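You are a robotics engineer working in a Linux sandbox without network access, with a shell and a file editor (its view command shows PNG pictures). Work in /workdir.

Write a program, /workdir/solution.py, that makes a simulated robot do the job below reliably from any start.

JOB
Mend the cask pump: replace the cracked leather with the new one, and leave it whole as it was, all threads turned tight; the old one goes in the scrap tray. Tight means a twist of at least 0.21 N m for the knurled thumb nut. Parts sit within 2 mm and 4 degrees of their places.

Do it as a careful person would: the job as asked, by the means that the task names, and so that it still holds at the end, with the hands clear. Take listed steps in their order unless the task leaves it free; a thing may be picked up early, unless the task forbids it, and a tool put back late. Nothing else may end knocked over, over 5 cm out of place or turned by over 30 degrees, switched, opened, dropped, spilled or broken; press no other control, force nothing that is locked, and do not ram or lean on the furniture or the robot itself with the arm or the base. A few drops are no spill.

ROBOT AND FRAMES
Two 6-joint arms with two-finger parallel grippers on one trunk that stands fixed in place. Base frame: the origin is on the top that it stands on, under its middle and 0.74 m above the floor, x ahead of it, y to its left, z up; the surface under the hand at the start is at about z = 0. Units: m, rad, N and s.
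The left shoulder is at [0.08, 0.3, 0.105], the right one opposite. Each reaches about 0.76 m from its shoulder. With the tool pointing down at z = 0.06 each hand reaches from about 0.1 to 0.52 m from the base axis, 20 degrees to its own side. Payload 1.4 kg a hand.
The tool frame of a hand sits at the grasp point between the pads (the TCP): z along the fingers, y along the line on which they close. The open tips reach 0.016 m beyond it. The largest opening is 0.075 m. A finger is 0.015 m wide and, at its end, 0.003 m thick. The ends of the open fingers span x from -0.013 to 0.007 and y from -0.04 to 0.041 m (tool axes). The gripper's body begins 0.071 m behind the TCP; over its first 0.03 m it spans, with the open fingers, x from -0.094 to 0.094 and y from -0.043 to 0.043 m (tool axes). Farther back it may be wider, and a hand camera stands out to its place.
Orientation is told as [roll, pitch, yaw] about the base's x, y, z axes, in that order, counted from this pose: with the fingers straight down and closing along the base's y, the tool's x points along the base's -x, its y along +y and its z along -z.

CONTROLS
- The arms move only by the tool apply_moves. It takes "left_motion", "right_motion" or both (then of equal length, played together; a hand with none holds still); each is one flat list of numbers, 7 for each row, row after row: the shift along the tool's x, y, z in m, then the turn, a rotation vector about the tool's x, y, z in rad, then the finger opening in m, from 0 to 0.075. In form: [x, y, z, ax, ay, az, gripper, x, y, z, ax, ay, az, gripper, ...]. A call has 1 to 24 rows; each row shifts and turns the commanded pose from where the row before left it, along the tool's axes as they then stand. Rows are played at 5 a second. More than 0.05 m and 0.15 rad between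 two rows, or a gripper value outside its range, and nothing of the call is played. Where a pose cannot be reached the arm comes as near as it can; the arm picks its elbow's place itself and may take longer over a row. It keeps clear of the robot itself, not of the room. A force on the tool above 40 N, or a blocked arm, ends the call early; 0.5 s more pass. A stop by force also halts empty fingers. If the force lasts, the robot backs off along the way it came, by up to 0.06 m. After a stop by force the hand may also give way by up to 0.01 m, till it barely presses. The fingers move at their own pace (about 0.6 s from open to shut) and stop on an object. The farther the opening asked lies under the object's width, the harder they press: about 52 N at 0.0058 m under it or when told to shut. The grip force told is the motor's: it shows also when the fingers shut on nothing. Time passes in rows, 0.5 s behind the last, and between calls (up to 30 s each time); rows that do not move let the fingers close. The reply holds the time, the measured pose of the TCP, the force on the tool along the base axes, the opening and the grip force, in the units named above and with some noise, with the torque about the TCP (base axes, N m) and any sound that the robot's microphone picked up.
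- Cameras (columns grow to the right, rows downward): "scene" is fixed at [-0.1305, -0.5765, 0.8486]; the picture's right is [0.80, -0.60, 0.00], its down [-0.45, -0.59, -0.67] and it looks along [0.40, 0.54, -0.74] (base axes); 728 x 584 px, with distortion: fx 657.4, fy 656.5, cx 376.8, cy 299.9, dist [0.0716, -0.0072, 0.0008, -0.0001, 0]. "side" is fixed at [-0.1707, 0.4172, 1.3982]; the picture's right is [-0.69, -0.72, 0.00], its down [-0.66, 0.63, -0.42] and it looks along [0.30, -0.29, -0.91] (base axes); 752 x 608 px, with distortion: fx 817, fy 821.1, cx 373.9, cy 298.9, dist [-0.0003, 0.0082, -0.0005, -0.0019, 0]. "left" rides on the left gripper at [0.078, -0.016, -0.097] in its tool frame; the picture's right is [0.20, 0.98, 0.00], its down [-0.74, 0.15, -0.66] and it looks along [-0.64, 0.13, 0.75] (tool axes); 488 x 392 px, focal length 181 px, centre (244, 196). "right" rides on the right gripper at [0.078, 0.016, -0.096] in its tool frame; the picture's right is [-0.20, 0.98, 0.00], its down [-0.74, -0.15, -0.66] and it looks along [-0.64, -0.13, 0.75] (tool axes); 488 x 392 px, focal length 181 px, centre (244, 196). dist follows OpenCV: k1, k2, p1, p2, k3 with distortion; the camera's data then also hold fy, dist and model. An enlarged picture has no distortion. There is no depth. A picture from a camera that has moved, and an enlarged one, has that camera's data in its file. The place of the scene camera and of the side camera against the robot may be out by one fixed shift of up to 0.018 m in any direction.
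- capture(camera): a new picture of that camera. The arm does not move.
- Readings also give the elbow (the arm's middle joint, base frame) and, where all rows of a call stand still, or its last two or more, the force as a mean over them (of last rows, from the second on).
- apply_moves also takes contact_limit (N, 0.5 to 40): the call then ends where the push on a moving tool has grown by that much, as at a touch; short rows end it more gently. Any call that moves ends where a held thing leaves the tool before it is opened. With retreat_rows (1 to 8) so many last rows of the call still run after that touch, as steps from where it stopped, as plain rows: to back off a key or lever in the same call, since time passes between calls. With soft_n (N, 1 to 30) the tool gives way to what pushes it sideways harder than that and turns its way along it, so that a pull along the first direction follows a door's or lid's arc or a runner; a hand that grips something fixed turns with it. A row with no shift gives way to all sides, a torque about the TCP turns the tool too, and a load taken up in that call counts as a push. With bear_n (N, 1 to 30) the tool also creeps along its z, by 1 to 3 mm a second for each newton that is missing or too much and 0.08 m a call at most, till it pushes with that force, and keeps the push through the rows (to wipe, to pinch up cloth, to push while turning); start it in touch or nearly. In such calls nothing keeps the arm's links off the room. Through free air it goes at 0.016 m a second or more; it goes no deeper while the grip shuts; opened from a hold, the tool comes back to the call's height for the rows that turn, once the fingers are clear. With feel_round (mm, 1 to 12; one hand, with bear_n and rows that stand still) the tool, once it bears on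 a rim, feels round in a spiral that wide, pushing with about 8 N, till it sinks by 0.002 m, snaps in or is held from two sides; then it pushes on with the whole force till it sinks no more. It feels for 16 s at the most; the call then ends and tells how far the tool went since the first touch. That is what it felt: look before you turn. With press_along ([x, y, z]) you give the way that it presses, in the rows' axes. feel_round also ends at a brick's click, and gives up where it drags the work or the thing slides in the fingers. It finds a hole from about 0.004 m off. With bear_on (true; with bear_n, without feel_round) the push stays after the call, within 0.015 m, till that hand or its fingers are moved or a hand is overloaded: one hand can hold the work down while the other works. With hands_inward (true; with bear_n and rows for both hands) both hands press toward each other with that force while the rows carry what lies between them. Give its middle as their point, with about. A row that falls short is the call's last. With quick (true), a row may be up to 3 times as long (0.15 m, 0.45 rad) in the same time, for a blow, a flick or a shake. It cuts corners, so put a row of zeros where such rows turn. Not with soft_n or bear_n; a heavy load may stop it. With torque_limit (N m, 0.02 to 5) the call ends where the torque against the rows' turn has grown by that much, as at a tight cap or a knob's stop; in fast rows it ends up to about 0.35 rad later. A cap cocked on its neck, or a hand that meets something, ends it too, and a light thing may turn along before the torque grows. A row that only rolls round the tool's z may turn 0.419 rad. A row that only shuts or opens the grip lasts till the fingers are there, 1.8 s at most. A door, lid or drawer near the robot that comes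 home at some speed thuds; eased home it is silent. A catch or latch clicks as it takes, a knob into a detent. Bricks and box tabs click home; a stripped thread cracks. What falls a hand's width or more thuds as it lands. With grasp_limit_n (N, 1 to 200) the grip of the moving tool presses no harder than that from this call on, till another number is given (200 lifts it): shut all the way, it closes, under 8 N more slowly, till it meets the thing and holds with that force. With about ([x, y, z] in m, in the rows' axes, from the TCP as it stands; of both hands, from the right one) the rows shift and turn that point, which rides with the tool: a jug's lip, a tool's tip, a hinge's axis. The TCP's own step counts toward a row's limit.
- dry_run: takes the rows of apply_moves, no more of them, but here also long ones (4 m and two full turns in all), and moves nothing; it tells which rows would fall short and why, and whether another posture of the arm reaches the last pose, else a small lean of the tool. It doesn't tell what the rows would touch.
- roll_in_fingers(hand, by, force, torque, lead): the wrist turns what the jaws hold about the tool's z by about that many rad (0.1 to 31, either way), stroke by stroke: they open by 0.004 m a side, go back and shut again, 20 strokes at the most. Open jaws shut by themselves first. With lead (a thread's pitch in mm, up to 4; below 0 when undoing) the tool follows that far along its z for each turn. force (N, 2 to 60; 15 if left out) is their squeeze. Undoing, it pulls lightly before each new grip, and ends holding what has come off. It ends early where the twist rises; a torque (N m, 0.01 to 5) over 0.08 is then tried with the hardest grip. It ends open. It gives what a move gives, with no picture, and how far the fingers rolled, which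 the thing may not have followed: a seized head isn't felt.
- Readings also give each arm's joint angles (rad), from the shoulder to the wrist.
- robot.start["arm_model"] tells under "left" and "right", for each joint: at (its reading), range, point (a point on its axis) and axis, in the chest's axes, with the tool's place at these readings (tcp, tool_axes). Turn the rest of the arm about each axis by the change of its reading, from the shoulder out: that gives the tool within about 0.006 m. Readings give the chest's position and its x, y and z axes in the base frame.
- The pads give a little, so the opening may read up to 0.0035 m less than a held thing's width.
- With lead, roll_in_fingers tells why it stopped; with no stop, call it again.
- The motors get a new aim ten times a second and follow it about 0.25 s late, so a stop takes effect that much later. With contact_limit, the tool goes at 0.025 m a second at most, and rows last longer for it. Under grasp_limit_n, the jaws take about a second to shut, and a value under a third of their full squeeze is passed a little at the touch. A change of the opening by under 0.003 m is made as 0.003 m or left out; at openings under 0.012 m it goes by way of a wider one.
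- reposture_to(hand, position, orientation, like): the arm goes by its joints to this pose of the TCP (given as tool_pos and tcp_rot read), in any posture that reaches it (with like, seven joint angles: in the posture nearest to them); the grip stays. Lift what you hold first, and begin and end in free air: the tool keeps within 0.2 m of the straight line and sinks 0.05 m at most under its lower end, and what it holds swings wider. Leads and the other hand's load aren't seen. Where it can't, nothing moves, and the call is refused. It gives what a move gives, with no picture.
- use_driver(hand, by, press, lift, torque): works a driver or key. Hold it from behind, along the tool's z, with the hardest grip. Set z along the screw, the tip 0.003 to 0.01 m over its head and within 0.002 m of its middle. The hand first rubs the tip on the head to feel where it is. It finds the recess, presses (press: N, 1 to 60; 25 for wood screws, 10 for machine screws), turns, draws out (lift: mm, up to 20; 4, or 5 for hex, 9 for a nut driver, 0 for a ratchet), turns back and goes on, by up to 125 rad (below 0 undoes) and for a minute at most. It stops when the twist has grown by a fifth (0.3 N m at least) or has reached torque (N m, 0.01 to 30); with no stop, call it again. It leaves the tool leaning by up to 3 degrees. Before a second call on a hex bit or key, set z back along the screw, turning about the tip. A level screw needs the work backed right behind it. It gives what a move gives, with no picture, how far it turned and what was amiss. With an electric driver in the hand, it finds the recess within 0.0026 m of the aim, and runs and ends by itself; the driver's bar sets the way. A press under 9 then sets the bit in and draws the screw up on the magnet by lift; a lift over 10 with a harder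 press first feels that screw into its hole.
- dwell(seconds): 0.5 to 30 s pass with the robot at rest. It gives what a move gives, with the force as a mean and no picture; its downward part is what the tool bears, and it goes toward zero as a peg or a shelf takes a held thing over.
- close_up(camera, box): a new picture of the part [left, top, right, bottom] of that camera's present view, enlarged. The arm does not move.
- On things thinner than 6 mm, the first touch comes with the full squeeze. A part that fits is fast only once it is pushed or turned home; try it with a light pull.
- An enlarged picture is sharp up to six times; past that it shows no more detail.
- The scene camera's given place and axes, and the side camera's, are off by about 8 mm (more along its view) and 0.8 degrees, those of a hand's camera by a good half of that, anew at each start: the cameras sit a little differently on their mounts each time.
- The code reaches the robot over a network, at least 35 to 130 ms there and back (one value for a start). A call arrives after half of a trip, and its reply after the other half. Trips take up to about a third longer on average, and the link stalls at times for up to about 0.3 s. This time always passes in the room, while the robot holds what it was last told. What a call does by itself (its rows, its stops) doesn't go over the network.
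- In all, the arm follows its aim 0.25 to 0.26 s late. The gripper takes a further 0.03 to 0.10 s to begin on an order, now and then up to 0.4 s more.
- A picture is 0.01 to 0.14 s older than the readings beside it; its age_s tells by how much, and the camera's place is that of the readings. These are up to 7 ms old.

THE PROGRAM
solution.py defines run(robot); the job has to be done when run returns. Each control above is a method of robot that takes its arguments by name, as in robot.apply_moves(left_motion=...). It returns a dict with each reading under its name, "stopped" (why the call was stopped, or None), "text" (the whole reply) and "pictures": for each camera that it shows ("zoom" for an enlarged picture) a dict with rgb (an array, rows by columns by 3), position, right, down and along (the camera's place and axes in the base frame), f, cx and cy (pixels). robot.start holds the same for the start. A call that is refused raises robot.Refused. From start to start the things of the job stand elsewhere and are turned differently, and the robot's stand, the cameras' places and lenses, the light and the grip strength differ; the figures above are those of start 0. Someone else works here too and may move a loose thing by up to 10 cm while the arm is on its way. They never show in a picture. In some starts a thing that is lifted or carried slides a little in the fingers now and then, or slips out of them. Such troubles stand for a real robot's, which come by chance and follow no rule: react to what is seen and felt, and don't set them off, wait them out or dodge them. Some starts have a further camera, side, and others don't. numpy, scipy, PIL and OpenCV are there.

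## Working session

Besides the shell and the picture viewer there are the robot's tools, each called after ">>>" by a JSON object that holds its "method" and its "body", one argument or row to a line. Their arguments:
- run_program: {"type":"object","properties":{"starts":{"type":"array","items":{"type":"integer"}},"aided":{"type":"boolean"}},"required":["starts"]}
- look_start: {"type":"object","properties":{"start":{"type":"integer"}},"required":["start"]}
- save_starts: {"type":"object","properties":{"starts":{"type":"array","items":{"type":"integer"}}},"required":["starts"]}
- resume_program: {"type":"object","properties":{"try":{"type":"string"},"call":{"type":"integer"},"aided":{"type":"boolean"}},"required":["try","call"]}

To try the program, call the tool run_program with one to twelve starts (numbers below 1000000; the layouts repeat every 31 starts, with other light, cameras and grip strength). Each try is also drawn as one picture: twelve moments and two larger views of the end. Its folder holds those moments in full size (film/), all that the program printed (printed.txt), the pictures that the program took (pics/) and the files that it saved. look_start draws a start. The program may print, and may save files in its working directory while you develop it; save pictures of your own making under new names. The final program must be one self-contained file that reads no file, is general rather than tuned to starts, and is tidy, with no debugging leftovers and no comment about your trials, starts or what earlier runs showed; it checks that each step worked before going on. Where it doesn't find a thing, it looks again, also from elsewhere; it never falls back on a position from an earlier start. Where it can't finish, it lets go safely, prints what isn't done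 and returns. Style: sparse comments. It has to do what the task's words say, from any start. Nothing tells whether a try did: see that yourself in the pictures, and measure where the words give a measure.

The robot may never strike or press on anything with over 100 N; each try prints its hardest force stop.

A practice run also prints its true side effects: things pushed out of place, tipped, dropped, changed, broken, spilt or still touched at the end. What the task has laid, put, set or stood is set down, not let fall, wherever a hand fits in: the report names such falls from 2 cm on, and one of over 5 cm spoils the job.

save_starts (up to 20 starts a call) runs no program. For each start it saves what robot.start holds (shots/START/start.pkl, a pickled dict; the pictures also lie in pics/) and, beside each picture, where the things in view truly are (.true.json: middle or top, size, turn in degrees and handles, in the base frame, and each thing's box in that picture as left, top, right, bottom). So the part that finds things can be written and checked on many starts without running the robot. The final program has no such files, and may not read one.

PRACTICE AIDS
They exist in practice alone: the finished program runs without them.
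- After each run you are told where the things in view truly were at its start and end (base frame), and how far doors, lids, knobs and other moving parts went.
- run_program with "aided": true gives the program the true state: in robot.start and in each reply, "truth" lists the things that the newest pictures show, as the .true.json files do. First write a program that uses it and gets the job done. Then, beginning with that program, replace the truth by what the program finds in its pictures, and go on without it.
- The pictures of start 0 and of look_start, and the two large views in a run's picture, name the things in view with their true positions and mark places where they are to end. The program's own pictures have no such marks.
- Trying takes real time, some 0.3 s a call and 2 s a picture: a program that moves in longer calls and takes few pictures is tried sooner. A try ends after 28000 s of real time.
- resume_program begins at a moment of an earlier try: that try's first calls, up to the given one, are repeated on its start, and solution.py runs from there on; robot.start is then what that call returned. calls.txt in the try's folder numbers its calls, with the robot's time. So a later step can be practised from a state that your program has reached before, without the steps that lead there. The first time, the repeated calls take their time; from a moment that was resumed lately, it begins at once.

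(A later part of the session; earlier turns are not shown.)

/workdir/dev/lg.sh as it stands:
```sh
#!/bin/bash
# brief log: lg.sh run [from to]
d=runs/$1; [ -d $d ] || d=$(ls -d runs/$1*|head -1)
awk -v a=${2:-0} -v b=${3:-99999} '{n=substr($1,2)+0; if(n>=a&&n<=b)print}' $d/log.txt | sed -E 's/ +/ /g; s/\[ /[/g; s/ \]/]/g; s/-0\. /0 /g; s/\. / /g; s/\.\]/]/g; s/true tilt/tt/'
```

```bash
cd /workdir && dev/lg.sh 036_start14 880 1556 | grep -v "look" | sed -E 's/^\[([0-9]+) [0-9]+s\]/\1/' | cut -c1-75 | awk '{printf "%s%s", $0, ($2=="turn"?" | ":"\n")}' | sed -E 's/turn 75 //; s/twist//' | head -70;  dev/lg.sh 036_start14 1530 1575 | grep "look\|match" | cut -c1-200
```

```text
887 2445  -0.63 [-3.5 4.9 7.4] [-4.6 0.5 -1.3] h 7.7 7.58 | 888 pull 0.1 [-6.4 -1.5 -3.7]
899 2517  -0.48 [-2.7 0.6 6.1] [-4.5 0.6 0.8] h 7.84 7.56 | 900 pull 1.4 [-3 -3.3 -1.8]
911 2589  -0.8 [-3.5 4.9 6.3] [-5.3 0.3 0.3] h 8.07 7.49 | 912 pull -1.3 [-6.4 -2.3 -0.3]
923 2663  -0.02 [-2.1 -0.6 4.5] [-3 -1.3 0.2] h 8.3 7.55 | 924 pull 3.3 [-3.3 -1.4 -1.2]
936 2736  -0.31 [-3.7 2.4 6.4] [-3.6 -0.7 -0.5] h 8.32 7.57 | 937 pull -0.8 [-5.1 -2.9 1]
949 2809  -0.33 [-3.2 2.6 7.5] [-4.4 -1.3 -0.9] h 8.26 7.5 | 950 pull 0.2 [-5.5 -3.2 -3.6]
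959 2882  -0.34 [-3.4 2.5 6.6] [-3.6 -0.8 0] h 8.31 7.59 | 960 pull -0.7 [-4.8 -3 -0.2]
971 2955  -0.07 [-0.5 0.6 6.1] [-3.7 -1.8 0.4] h 8.34 7.58 | 972 pull 2.2 [-3.6 -1.9 -2.7]
980 3029  -0.04 [-2 0.3 7.1] [-4.1 -0.7 0.3] h 8.26 7.51 | 981 pull 0.7 [-2.8 -1.5 -0.3]
993 3102  0.01 [-0.4 0 6.8] [-2.9 -2.1 0.4] h 8.36 7.5 | 994 pull 2.7 [-3.5 -1.9 -1.4]
1005 3176  -0.03 [-1.9 -0.2 5.8] [-3.8 -1.8 -0.7] h 8.35 7.54 | 1006 pull 3.4 [-3 -2.4 -2.2]
1018 3248  -0.44 [-2.7 1.7 7.2] [-4.6 0.2 -0.1] h 8.28 7.57 | 1019 pull -0.2 [-5.3 -3.1 -4.2]
1030 3322  0.04 [-1.4 12.7 16.7] [-2.1 -0.1 1.2] h 8.27 7.56 | 1031 STOP right stopped in row 1 (right hand): the held thing left the tool
1032 TROUBLE the nut slipped out ['persist:1816', 'take_off_nuts:1715', 'un
1041 match nut from [-131.1 -137.4 147.5] q1.00 at [1.2 -63.3 86.8] lean 0 
1042 strokes right 45 40 115 10.7
1056 3395  -0.52 [-5.1 6.5 5.6] [-5 1.4 0.3] h 7.25 7.43 | 1057 pull -1.6 [-5.5 -2.3 -0.5]
1068 3469  -0.34 [-4.3 5.3 5.5] [-4.8 0 -0.7] h 7.52 7.52 | 1069 pull -1.7 [-5.9 -3.2 -0.4]
1080 3542  -0.02 [-1.4 -0.3 5.8] [-2.9 -1.3 0.5] h 7.69 7.59 | 1081 pull 2.2 [-3.7 -1.2 -0.8]
1093 3616  -0.03 [-1.3 -0.1 7] [-4.4 -1.6 0.6] h 7.85 7.47 | 1094 pull 2.0 [-4.3 -1.4 -2]
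1106 3689  -0.0 [-1.4 0.3 6.5] [-3.1 -2 0.4] h 8.1 7.55 | 1107 pull 1.5 [-2.9 -1.4 -2.1]
1117 3762  -0.06 [-1.4 -0.1 7.3] [-3.1 -2.1 -0.7] h 8.34 7.55 | 1118 pull 2.0 [-4.1 -2 -2.4]
1129 3836  -0.09 [-3.5 2.6 7.1] [-3.4 -0.2 -0.3] h 8.23 7.53 | 1130 pull 0.1 [-4.9 -1.8 -1.7]
1142 3910  -0.06 [-2 1.6 6] [-3.8 -0.8 0.3] h 8.32 7.55 | 1143 pull -1.3 [-3.9 -1.6 0.7]
1153 3983  -0.02 [-1.5 -0.4 5.8] [-3.1 -1.6 -0.3] h 8.32 7.54 | 1154 pull 3.1 [-2.6 -1.7 -2.2]
1165 4055  -0.98 [-2.2 0.3 7] [-6.6 -0.2 0.1] h 8.29 7.58 | 1166 pull -0.4 [-6.9 -2.6 0.1]
1175 4126  -0.94 [-2.1 0.2 7.5] [-6.3 -0.6 -0.5] h 8.3 7.59 | 1176 pull 0.3 [-6.9 -3.6 -1.3]
1188 4198  -0.91 [-3 1.5 6.2] [-4.9 0.3 0.1] h 8.29 7.55 | 1189 pull 1.4 [-3.1 -2.1 -1.8]
1197 4271  -0.02 [-1.7 0 5.8] [-4 -1.4 -0.2] h 8.34 7.5 | 1198 pull 1.8 [-3.5 -2.2 -2]
1208 4344  -0.25 [-2.9 2.5 7.4] [-4.1 -1.7 -1] h 8.35 7.51 | 1209 pull 0.3 [-6 -1.8 -4.3]
1220 4417  -0.33 [-3.4 1.3 7] [-3.4 -1.4 0.6] h 8.32 7.57 | 1221 pull -0.3 [-5.9 -3.2 -2.9]
1233 4491  -0.2 [-3.4 2.3 7.1] [-3 -0.1 0.1] h 8.26 7.57 | 1234 pull -0.1 [-5.5 -2.7 -1.9]
1245 4565  -0.07 [-1.8 -0.4 5.8] [-4.3 -2.1 -0.2] h 8.27 7.49 | 1246 pull 3.9 [-3.1 -2.3 -1.2]
1258 4638  -0.52 [-2.4 0.5 6.6] [-5.6 -0.2 -0.2] h 8.34 7.51 | 1259 pull 0.2 [-4 -2.1 -0.6]
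1270 4711  -0.03 [-1.8 0.4 6.9] [-2.8 -0.9 0.3] h 8.33 7.53 | 1271 pull 1.8 [-4.1 -1.7 -1.7]
1283 4785  -0.05 [-1.7 -0.3 7.3] [-3.3 -2.5 -0.9] h 8.25 7.5 | 1284 pull 2.5 [-2.9 -1.7 -2.1]
1295 4858  -0.93 [-2.8 3.6 7.1] [-4.8 0.3 -1.9] h 8.27 7.52 | 1296 pull -0.1 [-5.9 -3.4 -4.7]
1307 4930  -1.02 [-2.4 3.8 6.9] [-4.3 1 -1] h 8.29 7.6 | 1308 pull 1.6 [-3.3 -1.7 -2.3]
1317 5003  -0.04 [-1.7 -0.3 6.8] [-4.2 -1.5 0.4] h 8.26 7.53 | 1318 pull 2.9 [-3.2 -2.3 -1.9]
1330 5077  -0.03 [-3.2 -1.1 7.2] [-3.2 -1.9 -0.6] h 8.28 7.53 | 1331 pull 2.4 [-3.4 -1.2 -2.2]
1338 5150  -0.03 [-1.8 0.2 6.1] [-3.4 -2.1 0] h 8.36 7.53 | 1339 pull 3.1 [-4.5 -1.4 -1.7]
1350 5223  -0.07 [-1.9 -0.7 6] [-3.1 -2.7 0.2] h 8.3 7.52 | 1351 pull 1.7 [-4 -1.6 -1.6]
1362 5296  -0.41 [-2.4 1.5 6.8] [-4.5 -0.6 0.4] h 8.29 7.55 | 1363 pull -0.6 [-6.7 -2.9 -1.4]
1375 STOP right stopped in row 13 (right hand): the held thing left the too
1376 TROUBLE the nut slipped out ['persist:1816', 'take_off_nuts:1715', 'un
1385 match nut from [-131 -142.3 151] q1.00 at [1.2 -63.3 86.7] lean 0 yaw 
1386 strokes right 45 40 115 10.7
1400 5369  -0.04 [-1.6 0.1 5.3] [-3.5 -2.3 -0.4] h 7.2 7.39 | 1401 pull 2.3 [-2.3 -1.6 -1.5]
1413 5442  -0.65 [-2.7 2.9 6.1] [-5.4 0.6 -0.6] h 7.49 7.49 | 1414 pull -1.2 [-6.9 -2.4 -1.1]
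1425 5515  -0.58 [-1.6 1.4 6.2] [-4.1 -1.7 -0.1] h 7.65 7.56 | 1426 pull -1.1 [-6.3 -4 0.1]
1438 5588  -0.02 [0 1 6.1] [-2.7 -2.8 0.6] h 7.82 7.63 | 1439 pull 1.6 [-3.5 -1.6 -2.4]
1450 5662  -0.03 [-1 0.2 7.1] [-2.9 -1.4 -0.3] h 8.05 7.48 | 1451 pull 2.9 [-4.2 -2 -1.5]
1463 5736  -0.05 [-1.5 0 7.2] [-3.5 -1.9 -0.4] h 8.28 7.58 | 1464 pull 4.0 [-3.8 -2.7 -1.7]
1474 5810  0.0 [-1.2 -0.4 5.7] [-3.8 -1.8 -0.1] h 8.4 7.48 | 1475 pull 2.2 [-3 -1.9 -1.9]
1488 5883  -0.01 [-0.1 0.4 6.1] [-3.2 -2.3 0.1] h 8.25 7.52 | 1489 pull 0.8 [-3.3 -2.5 0.5]
1500 5955  -1.06 [-1.8 -0.6 6.5] [-5.8 -0.4 -1] h 8.34 7.53 | 1501 pull -0.8 [-6.1 -1.8 -0.1]
1512 6026  -1.09 [-3.4 2.8 6.5] [-6.9 0.5 0.3] h 8.23 7.58 | 1513 pull 1.9 [-2.1 -2.2 -1.6]
1522 6101  -0.07 [-1.7 -0.6 6] [-3.4 -1.8 -0.2] h 8.28 7.55 | 1523 pull 3.1 [-3.6 -1.5 -2.8]
1535 6174  -0.65 [-2.7 0.8 5.9] [-5.3 -0.6 1.2] h 8.29 7.48 | 1536 pull 1.0 [-2.6 -1.5 -1.1]
1547 6247  -0.04 [-1.9 -0.4 5.8] [-3.7 -1.6 0.3] h 8.35 7.52 | 1548 pull 0.9 [-2.5 -1.7 -1.8]
1553 TROUBLE the nut isn't seen on its stud ['persist:1816', 'take_off_nuts
[1540 2147s] look r OK q0.96/270 [0.1 0.2 0] | nut q0.91/64 d[0 0 -0.2 -0.2 -0.3 0] at[0 -64 87.3] lean 0.0 err[0 0 -0.2] tt 0
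[1552 2164s] look r FAIL q0.94/282 [-0.1 0.1 0] | nut q0.40/67 d[0 0 -0.3 -0.4 -0.3 0] at[0 -64 87.2] lean 0.0 err[2 1 -1.3] tt 21
[1553 2164s] look r FAIL q0.96/272 [-0.1 0.1 0.1] | nut q0.40/67 d[0 0 -0.3 -0.1 0 0.1] at[0 -64 87.2] lean 0.0 err[2 1 -1.3] tt 21
[1560 2181s] look l OK q0.96/80 [-0.2 -0.4 -0.3] 
[1561 2181s] match nut from [-130 -138 155.3] q0.41 at [-0.4 -64.1 86.8] lean 0 yaw -0 err[1.6 0.9 -1.7] tt 21
[1562 2181s] match nut from [-129.5 -137.7 155.3] q1.00 at [2.6 -62.2 87.9] lean 20 yaw -2 err[2 1.3 -1.1] tt 21
[1563 2181s] look l OK q0.91/91 [-0.2 -0.3 -0.2] | nut q0.97/62 d[-0.2 -0.3 -0.2 1.6 -2.1 0] at[2.5 -62.5 87.7] lean 20.6 err[1.9 1 -1.4] tt 21
[1566 2194s] look r OK q0.98/195 [-0.2 -0.3 -0.3] 
[1569 2197s] look r FAIL q0.96/262 [0.5 -0.3 0.1] | nut q0.38/69 d[0 0 -0.3 0 -0.1 0.1] at[0 -64 87.2] lean 0.0 err[2 1 -1.3] tt 21
[1570 2197s] look r FAIL q0.95/265 [0.5 -0.3 0.1] | nut q0.47/70 d[0 0 -0.3 -0.1 -0.3 0.1] at[0 -64 87.2] lean 0.0 err[2 1 -1.3] tt 21
```

```bash
cd /workdir && for s in 25 2 26 12 10 1 19 6 29 20 5 14; do echo -n "$s: "; dev/lg.sh 036_start$s 0 900 | grep -B1 "pull" | grep -v "^--" | awk '$3=="turn"{printf "(%s h%s)", $7,$(NF-1)} $3=="pull"{printf "%s ", $4; if($4>=4.5) printf "OFF | "}'; echo; done
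```

```text
25: (-0.03 h6.93)0.8 (-0.04 h7.05)1.3 (-0.04 h7.17)7.1 OFF | (-0.09 h7.09)-1.0 (0.0 h7.4)7.8 OFF | 
2: (-0.06 h6.96)1.1 (-0.04 h7.17)5.8 OFF | (-0.06 h6.92)-2.0 (-0.02 h7.18)-0.6 (0.02 h7.44)3.8 (-0.8 h7.69)2.2 (-0.04 h7.95)2.5 (-0.02 h8.15)3.7 (-0.77 h8.26)5.4 OFF | 
26: (-0.09 h6.95)1.4 (-0.03 h7.14)6.8 OFF | (-0.06 h6.96)0.2 (-0.06 h7.2)-0.5 (-0.02 h7.45)7.6 OFF | 
12: (-0.06 h6.92)0.9 (-0.04 h7.03)0.7 (-0.05 h7.14)0.9 (-0.03 h7.26)6.5 OFF | (-0.09 h7.05)-1.0 (-0.05 h7.34)4.5 OFF | (-0.06 h7.61)8.9 OFF | 
10: (-0.06 h7.05)1.1 (-0.04 h7.24)6.1 OFF | (-0.08 h7.01)0.9 (-0.08 h7.24)5.5 OFF | 
1: (-0.08 h7.03)1.6 (-0.03 h7.18)6.2 OFF | (-0.05 h7.03)-1.5 (-0.04 h7.29)-0.9 (-0.03 h7.54)3.2 (-0.23 h7.77)0.0 (-0.03 h8.02)3.7 
19: (-0.08 h6.93)0.7 (-0.05 h7.16)4.3 (-0.07 h7.38)4.2 (-0.06 h7.6)4.5 OFF | (-0.02 h7.79)5.3 OFF | (-0.03 h7.03)0.8 (-0.06 h7.21)0.5 (-0.04 h7.39)7.5 OFF | 
6: (-0.07 h7.06)0.8 (-0.04 h7.24)6.1 OFF | (-0.05 h6.9)-0.1 (-0.1 h7.18)-0.3 (-0.02 h7.45)7.9 OFF | 
29: (-0.07 h7.14)2.0 (-0.03 h7.36)6.6 OFF | (-0.05 h7.06)0.6 (-0.02 h7.27)0.2 (-0.01 h7.5)8.4 OFF | 
20: (-0.07 h6.91)1.1 (-0.04 h7.11)6.2 OFF | (-0.08 h7.09)0.6 (-0.05 h7.32)7.7 OFF | 
5: (-0.09 h6.98)0.9 (-0.02 h7.17)0.4 (-0.03 h7.39)6.1 OFF | (-0.06 h7.0)-2.3 (-0.02 h7.27)5.0 OFF | 
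14: (-0.04 h7.05)1.6 (-0.05 h7.21)6.2 OFF | (-0.06 h6.95)-1.8 (-0.08 h7.21)-1.3 (-0.01 h7.47)3.2 (-0.03 h7.72)1.2 (-0.5 h7.22)-0.4 (-0.46 h7.57)-1.2 (-0.63 h7.7)0.1 (-0.48 h7.84)1.4 
```

```bash
cd /workdir; dev/lg.sh 036_start29 790 1040 | sed -E 's/^\[([0-9]+) [0-9]+s\]/\1/' | cut -c1-190 | grep -v "match.*none" | head -90
```

```text
790 lowered new leather [-0.8 -0.1 -1.9 2.5 4.5 -0.8] [-1 1.2 5.8]
790 lowered new leather [-0.8 -0.1 -1.9 2.5 4.5 -0.8] [-1 1.2 5.8]
795 look l OK q0.96/373 [-0.5 0.5 -0.5] | new leather q0.96/68 d[0.1 0.4 -0.1 -0.6 -0.3 0.2] at[-0.6 0.2 69.9] lean 0.0 err[0.4 -0.8 -0.3] tt 0
796 take barrel left 0.87 -89 65
798 look l OK q0.00/0 [0 0 0.1] | barrel q0.94/124 d[-1.6 -1.7 0 0 -0.6 -2.4] at[251.1 -0.1 0.2] lean 0.1 err[2.9 2.6 0.2] tt 0
800 look l OK q0.00/0 [0 -0.1 0.1] | barrel q0.91/153 d[0.2 0.3 0 -0.2 -1.4 2.5] at[251 0.2 0.2] lean 0.2 err[2.7 2.8 0.2] tt 0
802 look l OK q0.00/0 [0.2 0.3 0.1] | barrel q0.95/185 d[-0.6 0.1 0 -0.7 -1.3 2.8] at[250.6 -0.3 0.2] lean 0.2 err[2.3 2.3 0.1] tt 0
810 STOP left stopped in row 12 (left hand): the held thing left the tool; the commanded pose is now the measured one []
811 TROUBLE the barrel slipped out ['persist:1816', 'refit_barrel:1759', 'fetch:1415', 'take:1400', 'lift:1355', 'move:703', 'follow:694', 'send:668', 'lose:676']
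818 match barrel from [-290.1 251.4 1082.1] q0.94 at [259.8 -8 0.9] lean 0 yaw 60 err[0.9 0.7 0.9] tt 0
820 match barrel from [-367.4 -474 878.1] q0.33 at [261.5 -6.8 -1] lean 0 yaw 60 err[2.8 1.8 -0.9] tt 0
822 match barrel from [-45.9 15.3 149.5] q0.98 at [259.9 -8.5 -0.1] lean 0 yaw 60 err[1 0.1 -0] tt 0
822 take barrel right 0.96 -30 65
824 look r OK q0.00/0 [0 0 -0] | barrel q0.99/85 d[2 -0.6 0 0 -0.1 -6.8] at[261.4 -7.1 0] lean 0.0 err[2.5 1.6 0.1] tt 0
826 look r OK q0.00/0 [0.1 0 -0.3] | barrel q0.95/152 d[-0.8 0.6 0 -0.3 0.3 2.5] at[260.5 -7.4 0] lean 0.0 err[1.6 1.3 0.1] tt 0
828 look r OK q0.00/0 [0 0.2 -0.6] | barrel q0.89/185 d[-0.2 -0.3 0.1 -0.8 -0.7 1.8] at[260.7 -7.8 0.1] lean 0.1 err[1.7 0.9 0.1] tt 0
838 look r OK q0.00/0 [0 0 0] | barrel q0.89/179 d[-0.9 0.4 -1.4 0.9 4.8 5.2] at[253.9 1.2 33.6] lean 0.3 err[2.5 0.2 2.7] tt 0
840 look r OK q0.00/0 [0 0 -0] | barrel q0.91/178 d[0 0.1 0 -0.5 -1.4 1.5] at[250.6 0.1 32.2] lean 0.4 err[1.8 0.1 2.4] tt 1
842 look r OK q0.00/0 [0 0 -0] | barrel q0.90/178 d[0 0 0 0 -0.2 0.3] at[249.8 2.6 32.7] lean 0.2 err[2 0.5 2.8] tt 1
843 STOP right stopped in row 5 (right hand): the held thing left the tool; the commanded pose is now the measured one []
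844 TROUBLE the barrel slipped out ['persist:1816', 'refit_barrel:1755', 'set_aside:1708', 'shunt:1410', 'park:1530', 'put:1491', 'move:703', 'follow:694', 'send:668', 'lose:676']
850 match barrel from [-290.1 251.4 1082.1] q0.92 at [242.8 8.9 0.5] lean 0 yaw 59 err[0.6 0.7 0.6] tt 0
852 match barrel from [-367.4 -474 878.1] q0.38 at [244.1 10.2 -0.8] lean 0 yaw 58 err[1.7 2.1 -0.8] tt 0
854 match barrel from [-36.2 -126.7 148.5] q0.97 at [243.7 7.7 -0] lean 0 yaw 59 err[1.6 -0.3 0] tt 0
854 take barrel right 0.91 -14 65
856 look r OK q0.00/0 [0 0 -0.2] | barrel q1.00/74 d[2.7 1 0 -0.6 0.2 -1.7] at[244.3 10.7 0] lean 0.0 err[2.1 2.6 0.1] tt 0
858 look r OK q0.00/0 [0.1 0.1 -0.2] | barrel q0.95/136 d[-1.6 0.3 0 -0.7 0.9 3.3] at[243.2 9.5 0] lean 0.1 err[1 1.4 0.1] tt 0
860 look r OK q0.00/0 [0 0 -0.5] | barrel q0.92/178 d[0 0 0 -0.4 0.6 -3.3] at[243.2 9.5 0.1] lean 0.1 err[1 1.5 0.2] tt 0
870 look r OK q0.00/0 [0 0 -0] | barrel q0.89/176 d[-1.1 1.2 -1.4 6.1 9.5 6.2] at[247.3 3.7 35] lean 0.2 err[3.6 0.5 3] tt 0
872 look r OK q0.00/0 [0 0 -0] | barrel q0.87/174 d[-0.2 0.1 0 -1.2 2.7 2.1] at[247.6 4.1 4.5] lean 0.2 err[2.9 0.1 1.6] tt 0
873 lowered barrel [5 4 1.8 12.5 -19.5 4.2] [0.1 -0.5 -2.9]
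873 lowered barrel [5 4 1.8 12.5 -19.5 4.2] [0.1 -0.5 -2.9]
878 look r OK q0.00/0 [-0.1 0 -0.3] | barrel q0.96/134 d[0.3 -0.2 0 -0.3 0.3 2.7] at[251.2 6.9 0] lean 0.0 err[1.3 0.9 0.1] tt 0
880 look r OK q0.99/210 [0.9 -0.4 0] 
881 match new leather from [-56 -159.5 172.7] q0.74 at [-0.8 0.5 70.1] lean 0 yaw 1 err[0.2 -0.5 -0.1] tt 0
882 look r OK q0.97/327 [0.2 -0.1 0] | new leather q0.98/50 d[0.1 0.1 0 0.3 -0.6 0] at[-0.7 0.6 70.1] lean 0.1 err[0.3 -0.5 -0.1] tt 0
883 take barrel left 0.87 -73 65
886 look l OK q0.00/0 [0 0 -0.3] | barrel q0.93/109 d[0.5 0.4 0 0.2 -0.7 -2.8] at[251.3 7.6 0.1] lean 0.0 err[1.3 1.5 0.1] tt 0
888 look l OK q0.00/0 [-0.1 -0.3 0.3] | barrel q0.95/152 d[1.9 0.8 0 0.2 -1.7 10.2] at[252.2 9.5 0] lean 0.1 err[2.2 3.2 0] tt 0
890 look l OK q0.00/0 [0.2 0.1 -0.2] | barrel q0.91/181 d[-0.4 0 0 -0.5 -1.9 4.7] at[251.9 9.3 0] lean 0.2 err[1.8 2.8 0] tt 0
900 look l OK q0.00/0 [0 0 0] | barrel q0.91/174 d[-7.5 -1.6 2.3 -25.5 98.4 15.2] at[-10.9 -4.1 113.5] lean 5.4 err[0.5 -1.3 2.8] tt 6
902 look l OK q0.00/0 [0 0 -0] | barrel q0.92/175 d[0 -0.1 0 -0.6 2.2 1.9] at[2.3 -3.8 112.3] lean 0.6 err[3.1 -1.1 3.3] tt 0
904 look l OK q0.00/0 [0 0 -0] | barrel q0.90/175 d[0 -0.1 0 -1.1 0.6 -0.6] at[-2.2 -3.2 109.5] lean 0.3 err[0.9 -2.4 3.5] tt 1
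906 look r OK q0.97/351 [-0.6 -0.1 1.2] | barrel q0.85/156 d[-0.9 1.4 -2.1 5.1 2.7 -10.8] at[-3.7 -0.8 105.7] lean 0.6 err[0.6 -0.3 -0.2] tt 1
906 above [-3.7 -0.8 7.7 9.9 -0.9 -17.2] [2.6 -1.1 -4.7]
914 look r OK q0.96/354 [-0.1 0 0.3] | barrel q0.83/157 d[-0.4 0.5 -0.4 3.8 2.3 0.5] at[1.3 -0.9 99.4] lean 0.2 err[1.4 0.2 -0.6] tt 0
914 above [1.3 -0.9 1.4 -1.7 -3.3 3.1] [1.5 -0.7 -6.4]
921 look r OK q0.96/360 [-0.1 -0.1 0] | barrel q0.91/154 d[0.2 0.4 -0.3 1.9 0.1 -1.9] at[0.1 -2.1 102.6] lean 0.5 err[1 0.5 0.5] tt 1
921 above [0.1 -2.1 4.6 -7.5 -5.9 -3.6] [1.5 -1.5 -4.6]
927 look r OK q0.98/351 [0 -0.2 -0.2] | barrel q0.81/151 d[-0.3 0.1 0.2 0 1.2 5.9] at[-0.3 -0.4 98.2] lean 0.1 err[2.1 0.5 -0.8] tt 0
927 above [-0.3 -0.4 0.2 -0.2 1.3 6.2] [0.4 -1.9 -4.8]
928 lowered barrel [3.7 -8.2 5.9 -23.9 -19.7 -0.8] [0.2 0.2 -3.4]
929 lowered barrel [3.4 -6.6 5.7 -21.8 -21.3 -9.2] [-1.8 1.3 -6.4]
932 look r OK q0.96/360 [0.5 -0.4 0.2] | barrel q0.85/150 d[-1.2 0.6 -1 9.5 -2 0.5] at[-0.2 -3.5 100.8] lean 0.4 err[1.5 0.4 -0.3] tt 0
932 above [-0.2 -3.5 2.8 2 -6.7 -4.4] [0.4 -1.1 -7.6]
940 look r OK q0.97/354 [0.2 -0.2 0] | barrel q0.79/152 d[0.4 -0.2 0.9 -2.1 5.1 2.3] at[-0.7 -0.7 98] lean 0.4 err[1.2 0.2 -0.8] tt 0
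940 above [-0.7 -0.7 0 0.8 7.1 -0.2] [0.9 -1.3 -5.7]
947 look r OK q0.96/359 [0.2 -0.2 -0] | barrel q0.86/153 d[0.1 -0.1 0.3 -1.3 -3.5 -1.1] at[0.2 0.8 98.7] lean 0.1 err[1.4 0.8 -0.3] tt 0
947 above [0.2 0.8 0.7 0.3 -2.4 -3.6] [-1.5 0 -8.1]
948 lowered barrel [3.4 -8.8 6.2 -25.8 -20.1 -2.6] [0 1.2 -2.5]
949 lowered barrel [1.3 -6.1 5.8 -21.3 -15 -6.8] [-1.3 2 -6.1]
952 look r OK q0.96/367 [0.2 -0.3 0.2] | barrel q0.89/145 d[-0.8 1 -0.7 13 1.2 -2.9] at[0.6 -2.6 102.1] lean 0.4 err[0.5 0.2 0.1] tt 0
952 above [0.6 -2.6 4.1 4.8 -4.9 -6.1] [-1.2 0.2 -7.4]
960 look r OK q0.97/367 [0 -0.1 0.1] | barrel q0.84/148 d[1.3 -0.1 1.5 -4 3.7 3.3] at[1.9 -0.6 99.7] lean 0.3 err[0.4 0.7 -0.2] tt 0
960 above [1.9 -0.6 1.7 -4.6 1.6 5.8] [0 0.8 -5]
967 look r OK q0.96/354 [0.1 -0.1 0] | barrel q0.81/151 d[-0.6 0.2 -0.8 3.5 -1.3 1.5] at[-1.4 0.2 96.3] lean 0.3 err[0.8 0.8 -0.6] tt 0
967 above [-1.4 0.2 -1.7 6 -0.2 1.1] [0.3 -2 -4.9]
974 look r OK q0.95/353 [0.1 -0.1 0] | barrel q0.83/149 d[0.1 0.2 0.8 -2.2 1.9 -0.7] at[-0.4 0.2 94.9] lean 0.3 err[1.1 0 0] tt 0
974 above [-0.4 0.2 -3.1 4.7 3.4 -5.2] [0.2 0 -4]
982 look r OK q0.97/362 [0 -0.1 0.1] | barrel q0.83/144 d[0.4 -0.2 -0.8 0.5 -0.9 1.3] at[1.1 -2.7 99.1] lean 0.5 err[0.9 -0.3 0.1] tt 1
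982 above [1.1 -2.7 1.1 -5.8 -6.4 -2.4] [1.2 0 -6.1]
990 lowered barrel [2 -9.4 6.7 -30.4 -21 -5.4] [0 0.7 -3.2]
991 lowered barrel [3.4 -6.8 6.2 -23.4 -21.1 -6.3] [-1.4 1.4 -6.1]
994 look r OK q0.97/367 [-0.1 0 -0.1] | barrel q0.83/145 d[-1.1 0.9 -0.8 12.2 -0.7 -4.7] at[-1.2 -3.2 100.9] lean 0.3 err[0.8 0.6 -0.2] tt 0
994 above [-1.2 -3.2 2.9 4 -3.5 -8.5] [-0.7 -0.2 -8.3]
1002 look r OK q0.96/359 [-0.1 0 -0] | barrel q0.81/146 d[0.7 0 0.7 -3.3 5.1 3.6] at[0.9 -0.4 97.6] lean 0.4 err[0.7 0.4 -0.2] tt 0
1002 above [0.9 -0.4 -0.4 1 6.2 4.6] [2.4 -1.8 -5.4]
1007 look r OK q0.98/359 [0.1 0 0.1] | barrel q0.83/151 d[-0.4 0.2 0 1.3 -4.9 -3.3] at[-0.3 -0.2 97.7] lean 0.5 err[1.5 0.5 -0.4] tt 0
1007 above [-0.3 -0.2 -0.3 4.4 -6.5 0.1] [-0.8 1.5 -7.8]
1008 lowered barrel [4.2 -8.4 6 -22.2 -20.1 -1.1] [0.6 -0.9 -3.5]
1009 lowered barrel [1.9 -6.2 5.7 -15.9 -13.5 -2.9] [-1.9 1.6 -6.3]
1012 look r OK q0.98/365 [0 0 0] | barrel q0.91/146 d[-0.3 0.4 -0.8 7.4 2.3 0.4] at[0.3 -3.8 101.9] lean 0.5 err[1.2 0.6 -0.2] tt 0
1012 above [0.3 -3.8 3.9 -5 -6.3 -3.6] [0.2 -0.5 -6.6]
1020 look r OK q0.98/363 [0 -0.1 -0] | barrel q0.87/147 d[0.3 -0.2 0.6 -1.4 1.7 1.1] at[0.9 -0.2 99.9] lean 0.2 err[1.1 0.1 -0.1] tt 0
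1020 above [0.9 -0.2 1.9 -3.8 -1.7 3] [0.6 -0.3 -5.5]
1027 look r OK q0.97/364 [0 0 0.1] | barrel q0.85/146 d[0 0.2 0.7 -1.4 1.5 3.4] at[1.6 -0.7 98.9] lean 0.2 err[1.7 0.4 -0.1] tt 0
1027 above [1.6 -0.7 0.9 -2.8 -2.6 5.9] [0.3 0.1 -5.4]
1029 look r OK q0.98/355 [0 -0.1 0.1] | barrel q0.80/151 d[0.2 0.1 -0.7 0.3 -0.2 -0.3] at[0 0.4 96.8] lean 0.2 err[0.3 0 -0.1] tt 0
1029 above [0 0.4 -1.2 4 0.8 3.2] [0.6 -0.6 -5.5]
1030 lowered barrel [4.9 -7.6 6.3 -26.9 -20.5 -4.5] [-0.8 0.1 -3.3]
```

```bash
cd /workdir && dev/lg.sh 036_start26 750 900 | sed -E 's/^\[([0-9]+) [0-9]+s\]/\1/' | cut -c1-190 | grep -v "match.*none" | head -50; dev/lg.sh 036_start26 1615 1640 | cut -c1-170
```

```text
754 look r OK q0.00/0 [0.5 -0.1 0.7] | cracked leather q0.90/96 d[-0.4 -1.3 -0.1 -0.5 0.2 -0.2] at[-40.5 -268.7 3.9] lean 0.0 err[0.5 -2.7 -0.3] tt 0
754 STEP 4 seat_new_leather cpu 36
754 take new leather right 0.95 90 40
756 look r FAIL q0.92/164 [1.9 -2 -1.2] | new leather q0.00/66 d[0.1 0.2 0 0 0 -0] at[-112.5 101.4 0] lean 0.0 err[-29.5 -53.6 -0.2] tt 0
757 look r FAIL q0.80/107 [1.8 -2 -1.2] | new leather q0.05/96 d[1.2 0.6 0 0 0 -0] at[-111.4 101.8 0] lean 0.0 err[-28.4 -53.2 -0.2] tt 0
757 TROUBLE the new leather isn't where it should be ['persist:1816', 'seat_new_leather:1746', 'fetch:1415', 'take:1399', 'pick:1347', 'check:1338', 'check_place:1328']
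761 match new leather from [-424.5 10.6 1082.1] q0.98 at [-82.6 154.8 -0.5] lean 0 yaw 1 err[0.4 -0.2 -0.8] tt 0
763 match new leather from [-543.7 -572.6 708.8] q0.99 at [-82.2 156.4 0.2] lean 0 yaw -0 err[0.8 1.4 -0] tt 0
765 match new leather from [-171 166.7 168.1] q0.99 at [-83.6 155.7 -0.5] lean 0 yaw -2 err[-0.6 0.7 -0.7] tt 0
765 take new leather left 0.8 17 20
767 look l OK q0.95/194 [0.7 -0.5 -0.2] | new leather q0.97/78 d[1.7 -0.4 0 0.1 0.2 0] at[-81.9 155.2 0] lean 0.0 err[1.1 0.2 -0.2] tt 0
769 look l OK q0.95/112 [0.6 -0.3 0] | new leather q0.98/111 d[0 0 0 0.3 0.3 -0.3] at[-81.9 155.2 0] lean 0.0 err[1.1 0.2 -0.2] tt 0
771 look l OK q0.99/86 [0.8 0.2 0.2] | new leather q0.97/104 d[0 -0.1 0 0.2 0.3 0] at[-82 155.1 0] lean 0.1 err[1 0.1 -0.2] tt 0
776 look l OK q0.97/286 [-0.6 1 0] | new leather q1.00/72 d[0.5 0.3 -0.5 -3.1 3.5 -0.8] at[0.5 3 98.9] lean 0.9 err[1.6 -1.1 -1.3] tt 1
778 look l OK q0.96/379 [-0.4 1 -0.4] | new leather q0.97/86 d[0.2 0.2 0 0.7 -6.6 -0.5] at[-0.1 0.6 75.9] lean 0.3 err[0.8 -1.4 -1.4] tt 1
781 lowered new leather [0.8 -0.5 -1 -4.3 -2.5 5] [0 -0.6 0.7]
781 lowered new leather [0.8 -0.5 -1 -4.3 -2.5 5] [0 -0.6 0.7]
785 look l OK q0.97/397 [-0.6 0.2 -0.4] | new leather q1.00/80 d[-0.8 -0.4 -0.1 -0.5 -1.3 0.3] at[0.3 0.2 69.9] lean 0.1 err[0.3 0.2 -0.3] tt 0
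785 STEP 5 refit_barrel cpu 39
787 look l OK q0.95/178 [-0.2 0.2 -0.3] 
788 match new leather from [-11.1 167.5 171.9] q0.75 at [0 0.2 69.8] lean 0 yaw 1 err[0 0.2 -0.4] tt 0
789 look l OK q0.92/328 [0.1 0 0.2] | new leather q0.95/57 d[0.1 0 0.2 -0.2 0.4 0.1] at[0.1 0.2 70.1] lean 0.1 err[0.1 0.2 -0.2] tt 0
790 take barrel right 1.0 59 55
792 look r OK q0.00/0 [0 0 0] | barrel q0.99/101 d[0.1 1.3 0 -0.7 -0.2 3.5] at[181.1 -249.5 -0.1] lean 0.1 err[3.2 -1.1 -0] tt 0
794 look r OK q0.00/0 [0 -0.1 -0.1] | barrel q0.97/159 d[-0.4 0.3 0 -0.1 0 -2.3] at[181 -249 -0.1] lean 0.1 err[3.2 -0.6 -0] tt 0
796 look r OK q0.00/0 [0.2 0.1 -0.4] | barrel q0.87/207 d[-0.1 -0.4 0 0.1 -0.5 -3.2] at[180.6 -249.2 -0] lean 0.2 err[2.8 -0.8 -0] tt 0
805 look r OK q0.00/0 [0 0 -0] | barrel q0.74/193 d[-4 -2.8 -1.6 -4.4 24.4 48.1] at[-4.5 0.2 106.7] lean 1.5 err[0.6 2 2.1] tt 2
807 look r OK q0.00/0 [0 0 -0] | barrel q0.78/202 d[-0.2 0.2 -0.1 3.6 2.5 24.4] at[1.7 3.5 110.7] lean 0.7 err[0.2 1.2 2.8] tt 0
810 look l OK q0.97/347 [-1.7 -0.2 1.2] | barrel q0.95/156 d[0.5 -0.7 -1.9 -6.4 -1 12.4] at[0.7 2 107.8] lean 0.2 err[0.2 0.1 -0.1] tt 0
810 above [0.7 2 9.8 2.6 2.4 38.5] [1.2 1.5 -4.4]
818 look l OK q0.97/340 [-0.2 0.2 0.1] | barrel q0.87/158 d[0.6 -0.2 -0.1 2.9 3.9 4.5] at[1.2 -1.8 96.2] lean 0.3 err[0.8 -0.7 0.3] tt 0
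818 above [1.2 -1.8 -1.8 -2.4 4 3.7] [1 1.2 -5]
825 look l OK q0.99/346 [-0.1 0.2 -0] | barrel q0.87/156 d[0.3 -0.9 -0.1 -1.1 -1.5 4] at[-0.3 -0.6 97.7] lean 0.1 err[1.1 -0.5 -0.2] tt 0
825 above [-0.3 -0.6 -0.3 -0.6 1.4 0.5] [-2 -2.2 -7.3]
826 lowered barrel [2.2 3.7 4.8 13.5 -6.5 -1.7] [-0.8 -2.7 0.5]
827 lowered barrel [1.1 2.4 3.9 16.3 -9.4 1.3] [0 -0.3 -6.2]
829 lowered barrel [1.7 2.5 4.9 16.4 -6 -0.3] [0.7 -0.9 -2.1]
830 lowered barrel [1 2.2 4.5 11.6 -9.1 6] [-0.5 -0.6 -7.5]
837 look r OK q0.45/17 [-0.1 0.3 -0.3] | barrel q0.87/143 d[-0.5 -1.2 0.8 -0.9 1.6 2.1] at[1.1 1.3 75.8] lean 0.1 err[1.5 1.4 0.9] tt 0
837 TROUBLE the barrel doesn't go down over the studs ['persist:1816', 'refit_barrel:1780']
837 take barrel right 1.0 60 55
840 look r OK q0.00/0 [0 0 0.2] | barrel q0.98/104 d[-0.8 -0.1 -0.4 -0.4 -3.3 1] at[0.2 1.2 75.4] lean 0.1 err[0.4 1.2 0.4] tt 0
842 look r OK q0.88/25 [-1.3 0.1 -0.4] | barrel q0.92/144 d[-0.5 -0.2 -0.2 -2 3.5 -0.7] at[-0.3 1 75.2] lean 0.2 err[0.2 1.2 0.3] tt 0
844 look r OK q0.73/22 [0.2 -0.2 -0.4] | barrel q0.82/197 d[0 0.5 0.7 5.5 0.8 -6.1] at[-0.2 1.5 75.9] lean 0.2 err[0.3 1.4 1] tt 0
854 look r OK q0.00/0 [0 0 -0] | barrel q0.81/196 d[-1.9 -1.7 0.4 3.1 11.7 2.3] at[174.9 -250.1 31.5] lean 0.9 err[2.2 1.5 0.8] tt 2
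856 look r OK q0.00/0 [0 0 -0] | barrel q0.84/196 d[-0.2 -0.1 -0.1 2.3 4.1 0.5] at[177.5 -250.4 6.8] lean 0.5 err[3 -0.7 1] tt 1
857 lowered barrel [5.9 0.2 2 -0.7 -15.8 0.8] [-0.4 0.2 0]
857 lowered barrel [5.9 0.2 2 -0.7 -15.8 0.8] [-0.4 0.2 0]
862 look r OK q0.00/0 [0 0.1 0.3] | barrel q0.96/156 d[0.6 -0.1 0 -1.2 -1.5 5.8] at[180.5 -250.6 -0] lean 0.1 err[2.7 -1.1 -0] tt 0
865 look l OK q0.95/183 [0.3 0.4 -0.1] 
[1616 2379s] look r OK q0.87/231 [0.4 -0.3 0.6] | nut q0.88/64 d[0 0 0 0.6 0.6 0] at[0 -64 80.2] lean 0.1 err[0 0 -0.3] tt 0
[1619 2382s] turn -7 -2008 twist 0.08 [0.3 -0.1 0.3] [1.2 0.3 0.3] h 0.21 0.18
[1620 2384s] turn -7 -2014 twist 0.07 [0.1 -0.2 0.7] [1.6 -0.9 0.2] h 0.19 0.16
[1621 2385s] turn -7 -2020 twist 0.07 [0.4 -0.3 0.5] [0.8 -0.8 1.8] h 0.17 0.14
[1622 2387s] turn -7 -2027 twist 0.04 [0.5 -0.4 0.6] [0.4 -0.7 1.4] h 0.15 0.12
[1623 2388s] turn -7 -2033 twist 0.08 [0.6 -0.5 0.5] [2.8 -0.5 1.8] h 0.12 0.1
[1624 2390s] turn -7 -2040 twist 0.08 [0.5 -0.4 0.6] [2 -0.8 1.6] h 0.1 0.07
[1625 2391s] turn -7 -2047 twist 0.07 [0.6 -0.7 0.4] [0.7 -0.5 1.6] h 0.08 0.05
[1626 2393s] turn -7 -2054 twist 0.06 [0.6 -0.9 0.5] [0.9 -0.4 2.1] h 0.05 0.02
[1627 2394s] turn -7 -2061 twist 0.04 [0.6 -1.1 0.5] [1.5 0.1 2.3] h 0.03 -0.0
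[1628 2396s] turn -7 -2068 twist 0.06 [0.3 -1.4 0.4] [-0.3 -3.2 -0.4] h 0.0 -0.03
[1629 2398s] STOP right stopped in row 4 (right hand): the arm was blocked (hand on something outside); the commanded pose is now the measured one []
[1630 2398s] turn -7 -2074 twist inf [0.3 -1.6 0.5] [-0.7 -1.6 0.5] h -0.02 -0.04
[1636 2411s] look l OK q0.99/182 [0 0.4 -0.8] 
[1639 2414s] look l OK q0.96/282 [-0.5 -0.1 -0.2] | nut q0.93/55 d[0 0 -0.1 0.1 -0.4 0.1] at[0 64 79.8] lean 0.0 err[0 0 0.3] tt 0
```

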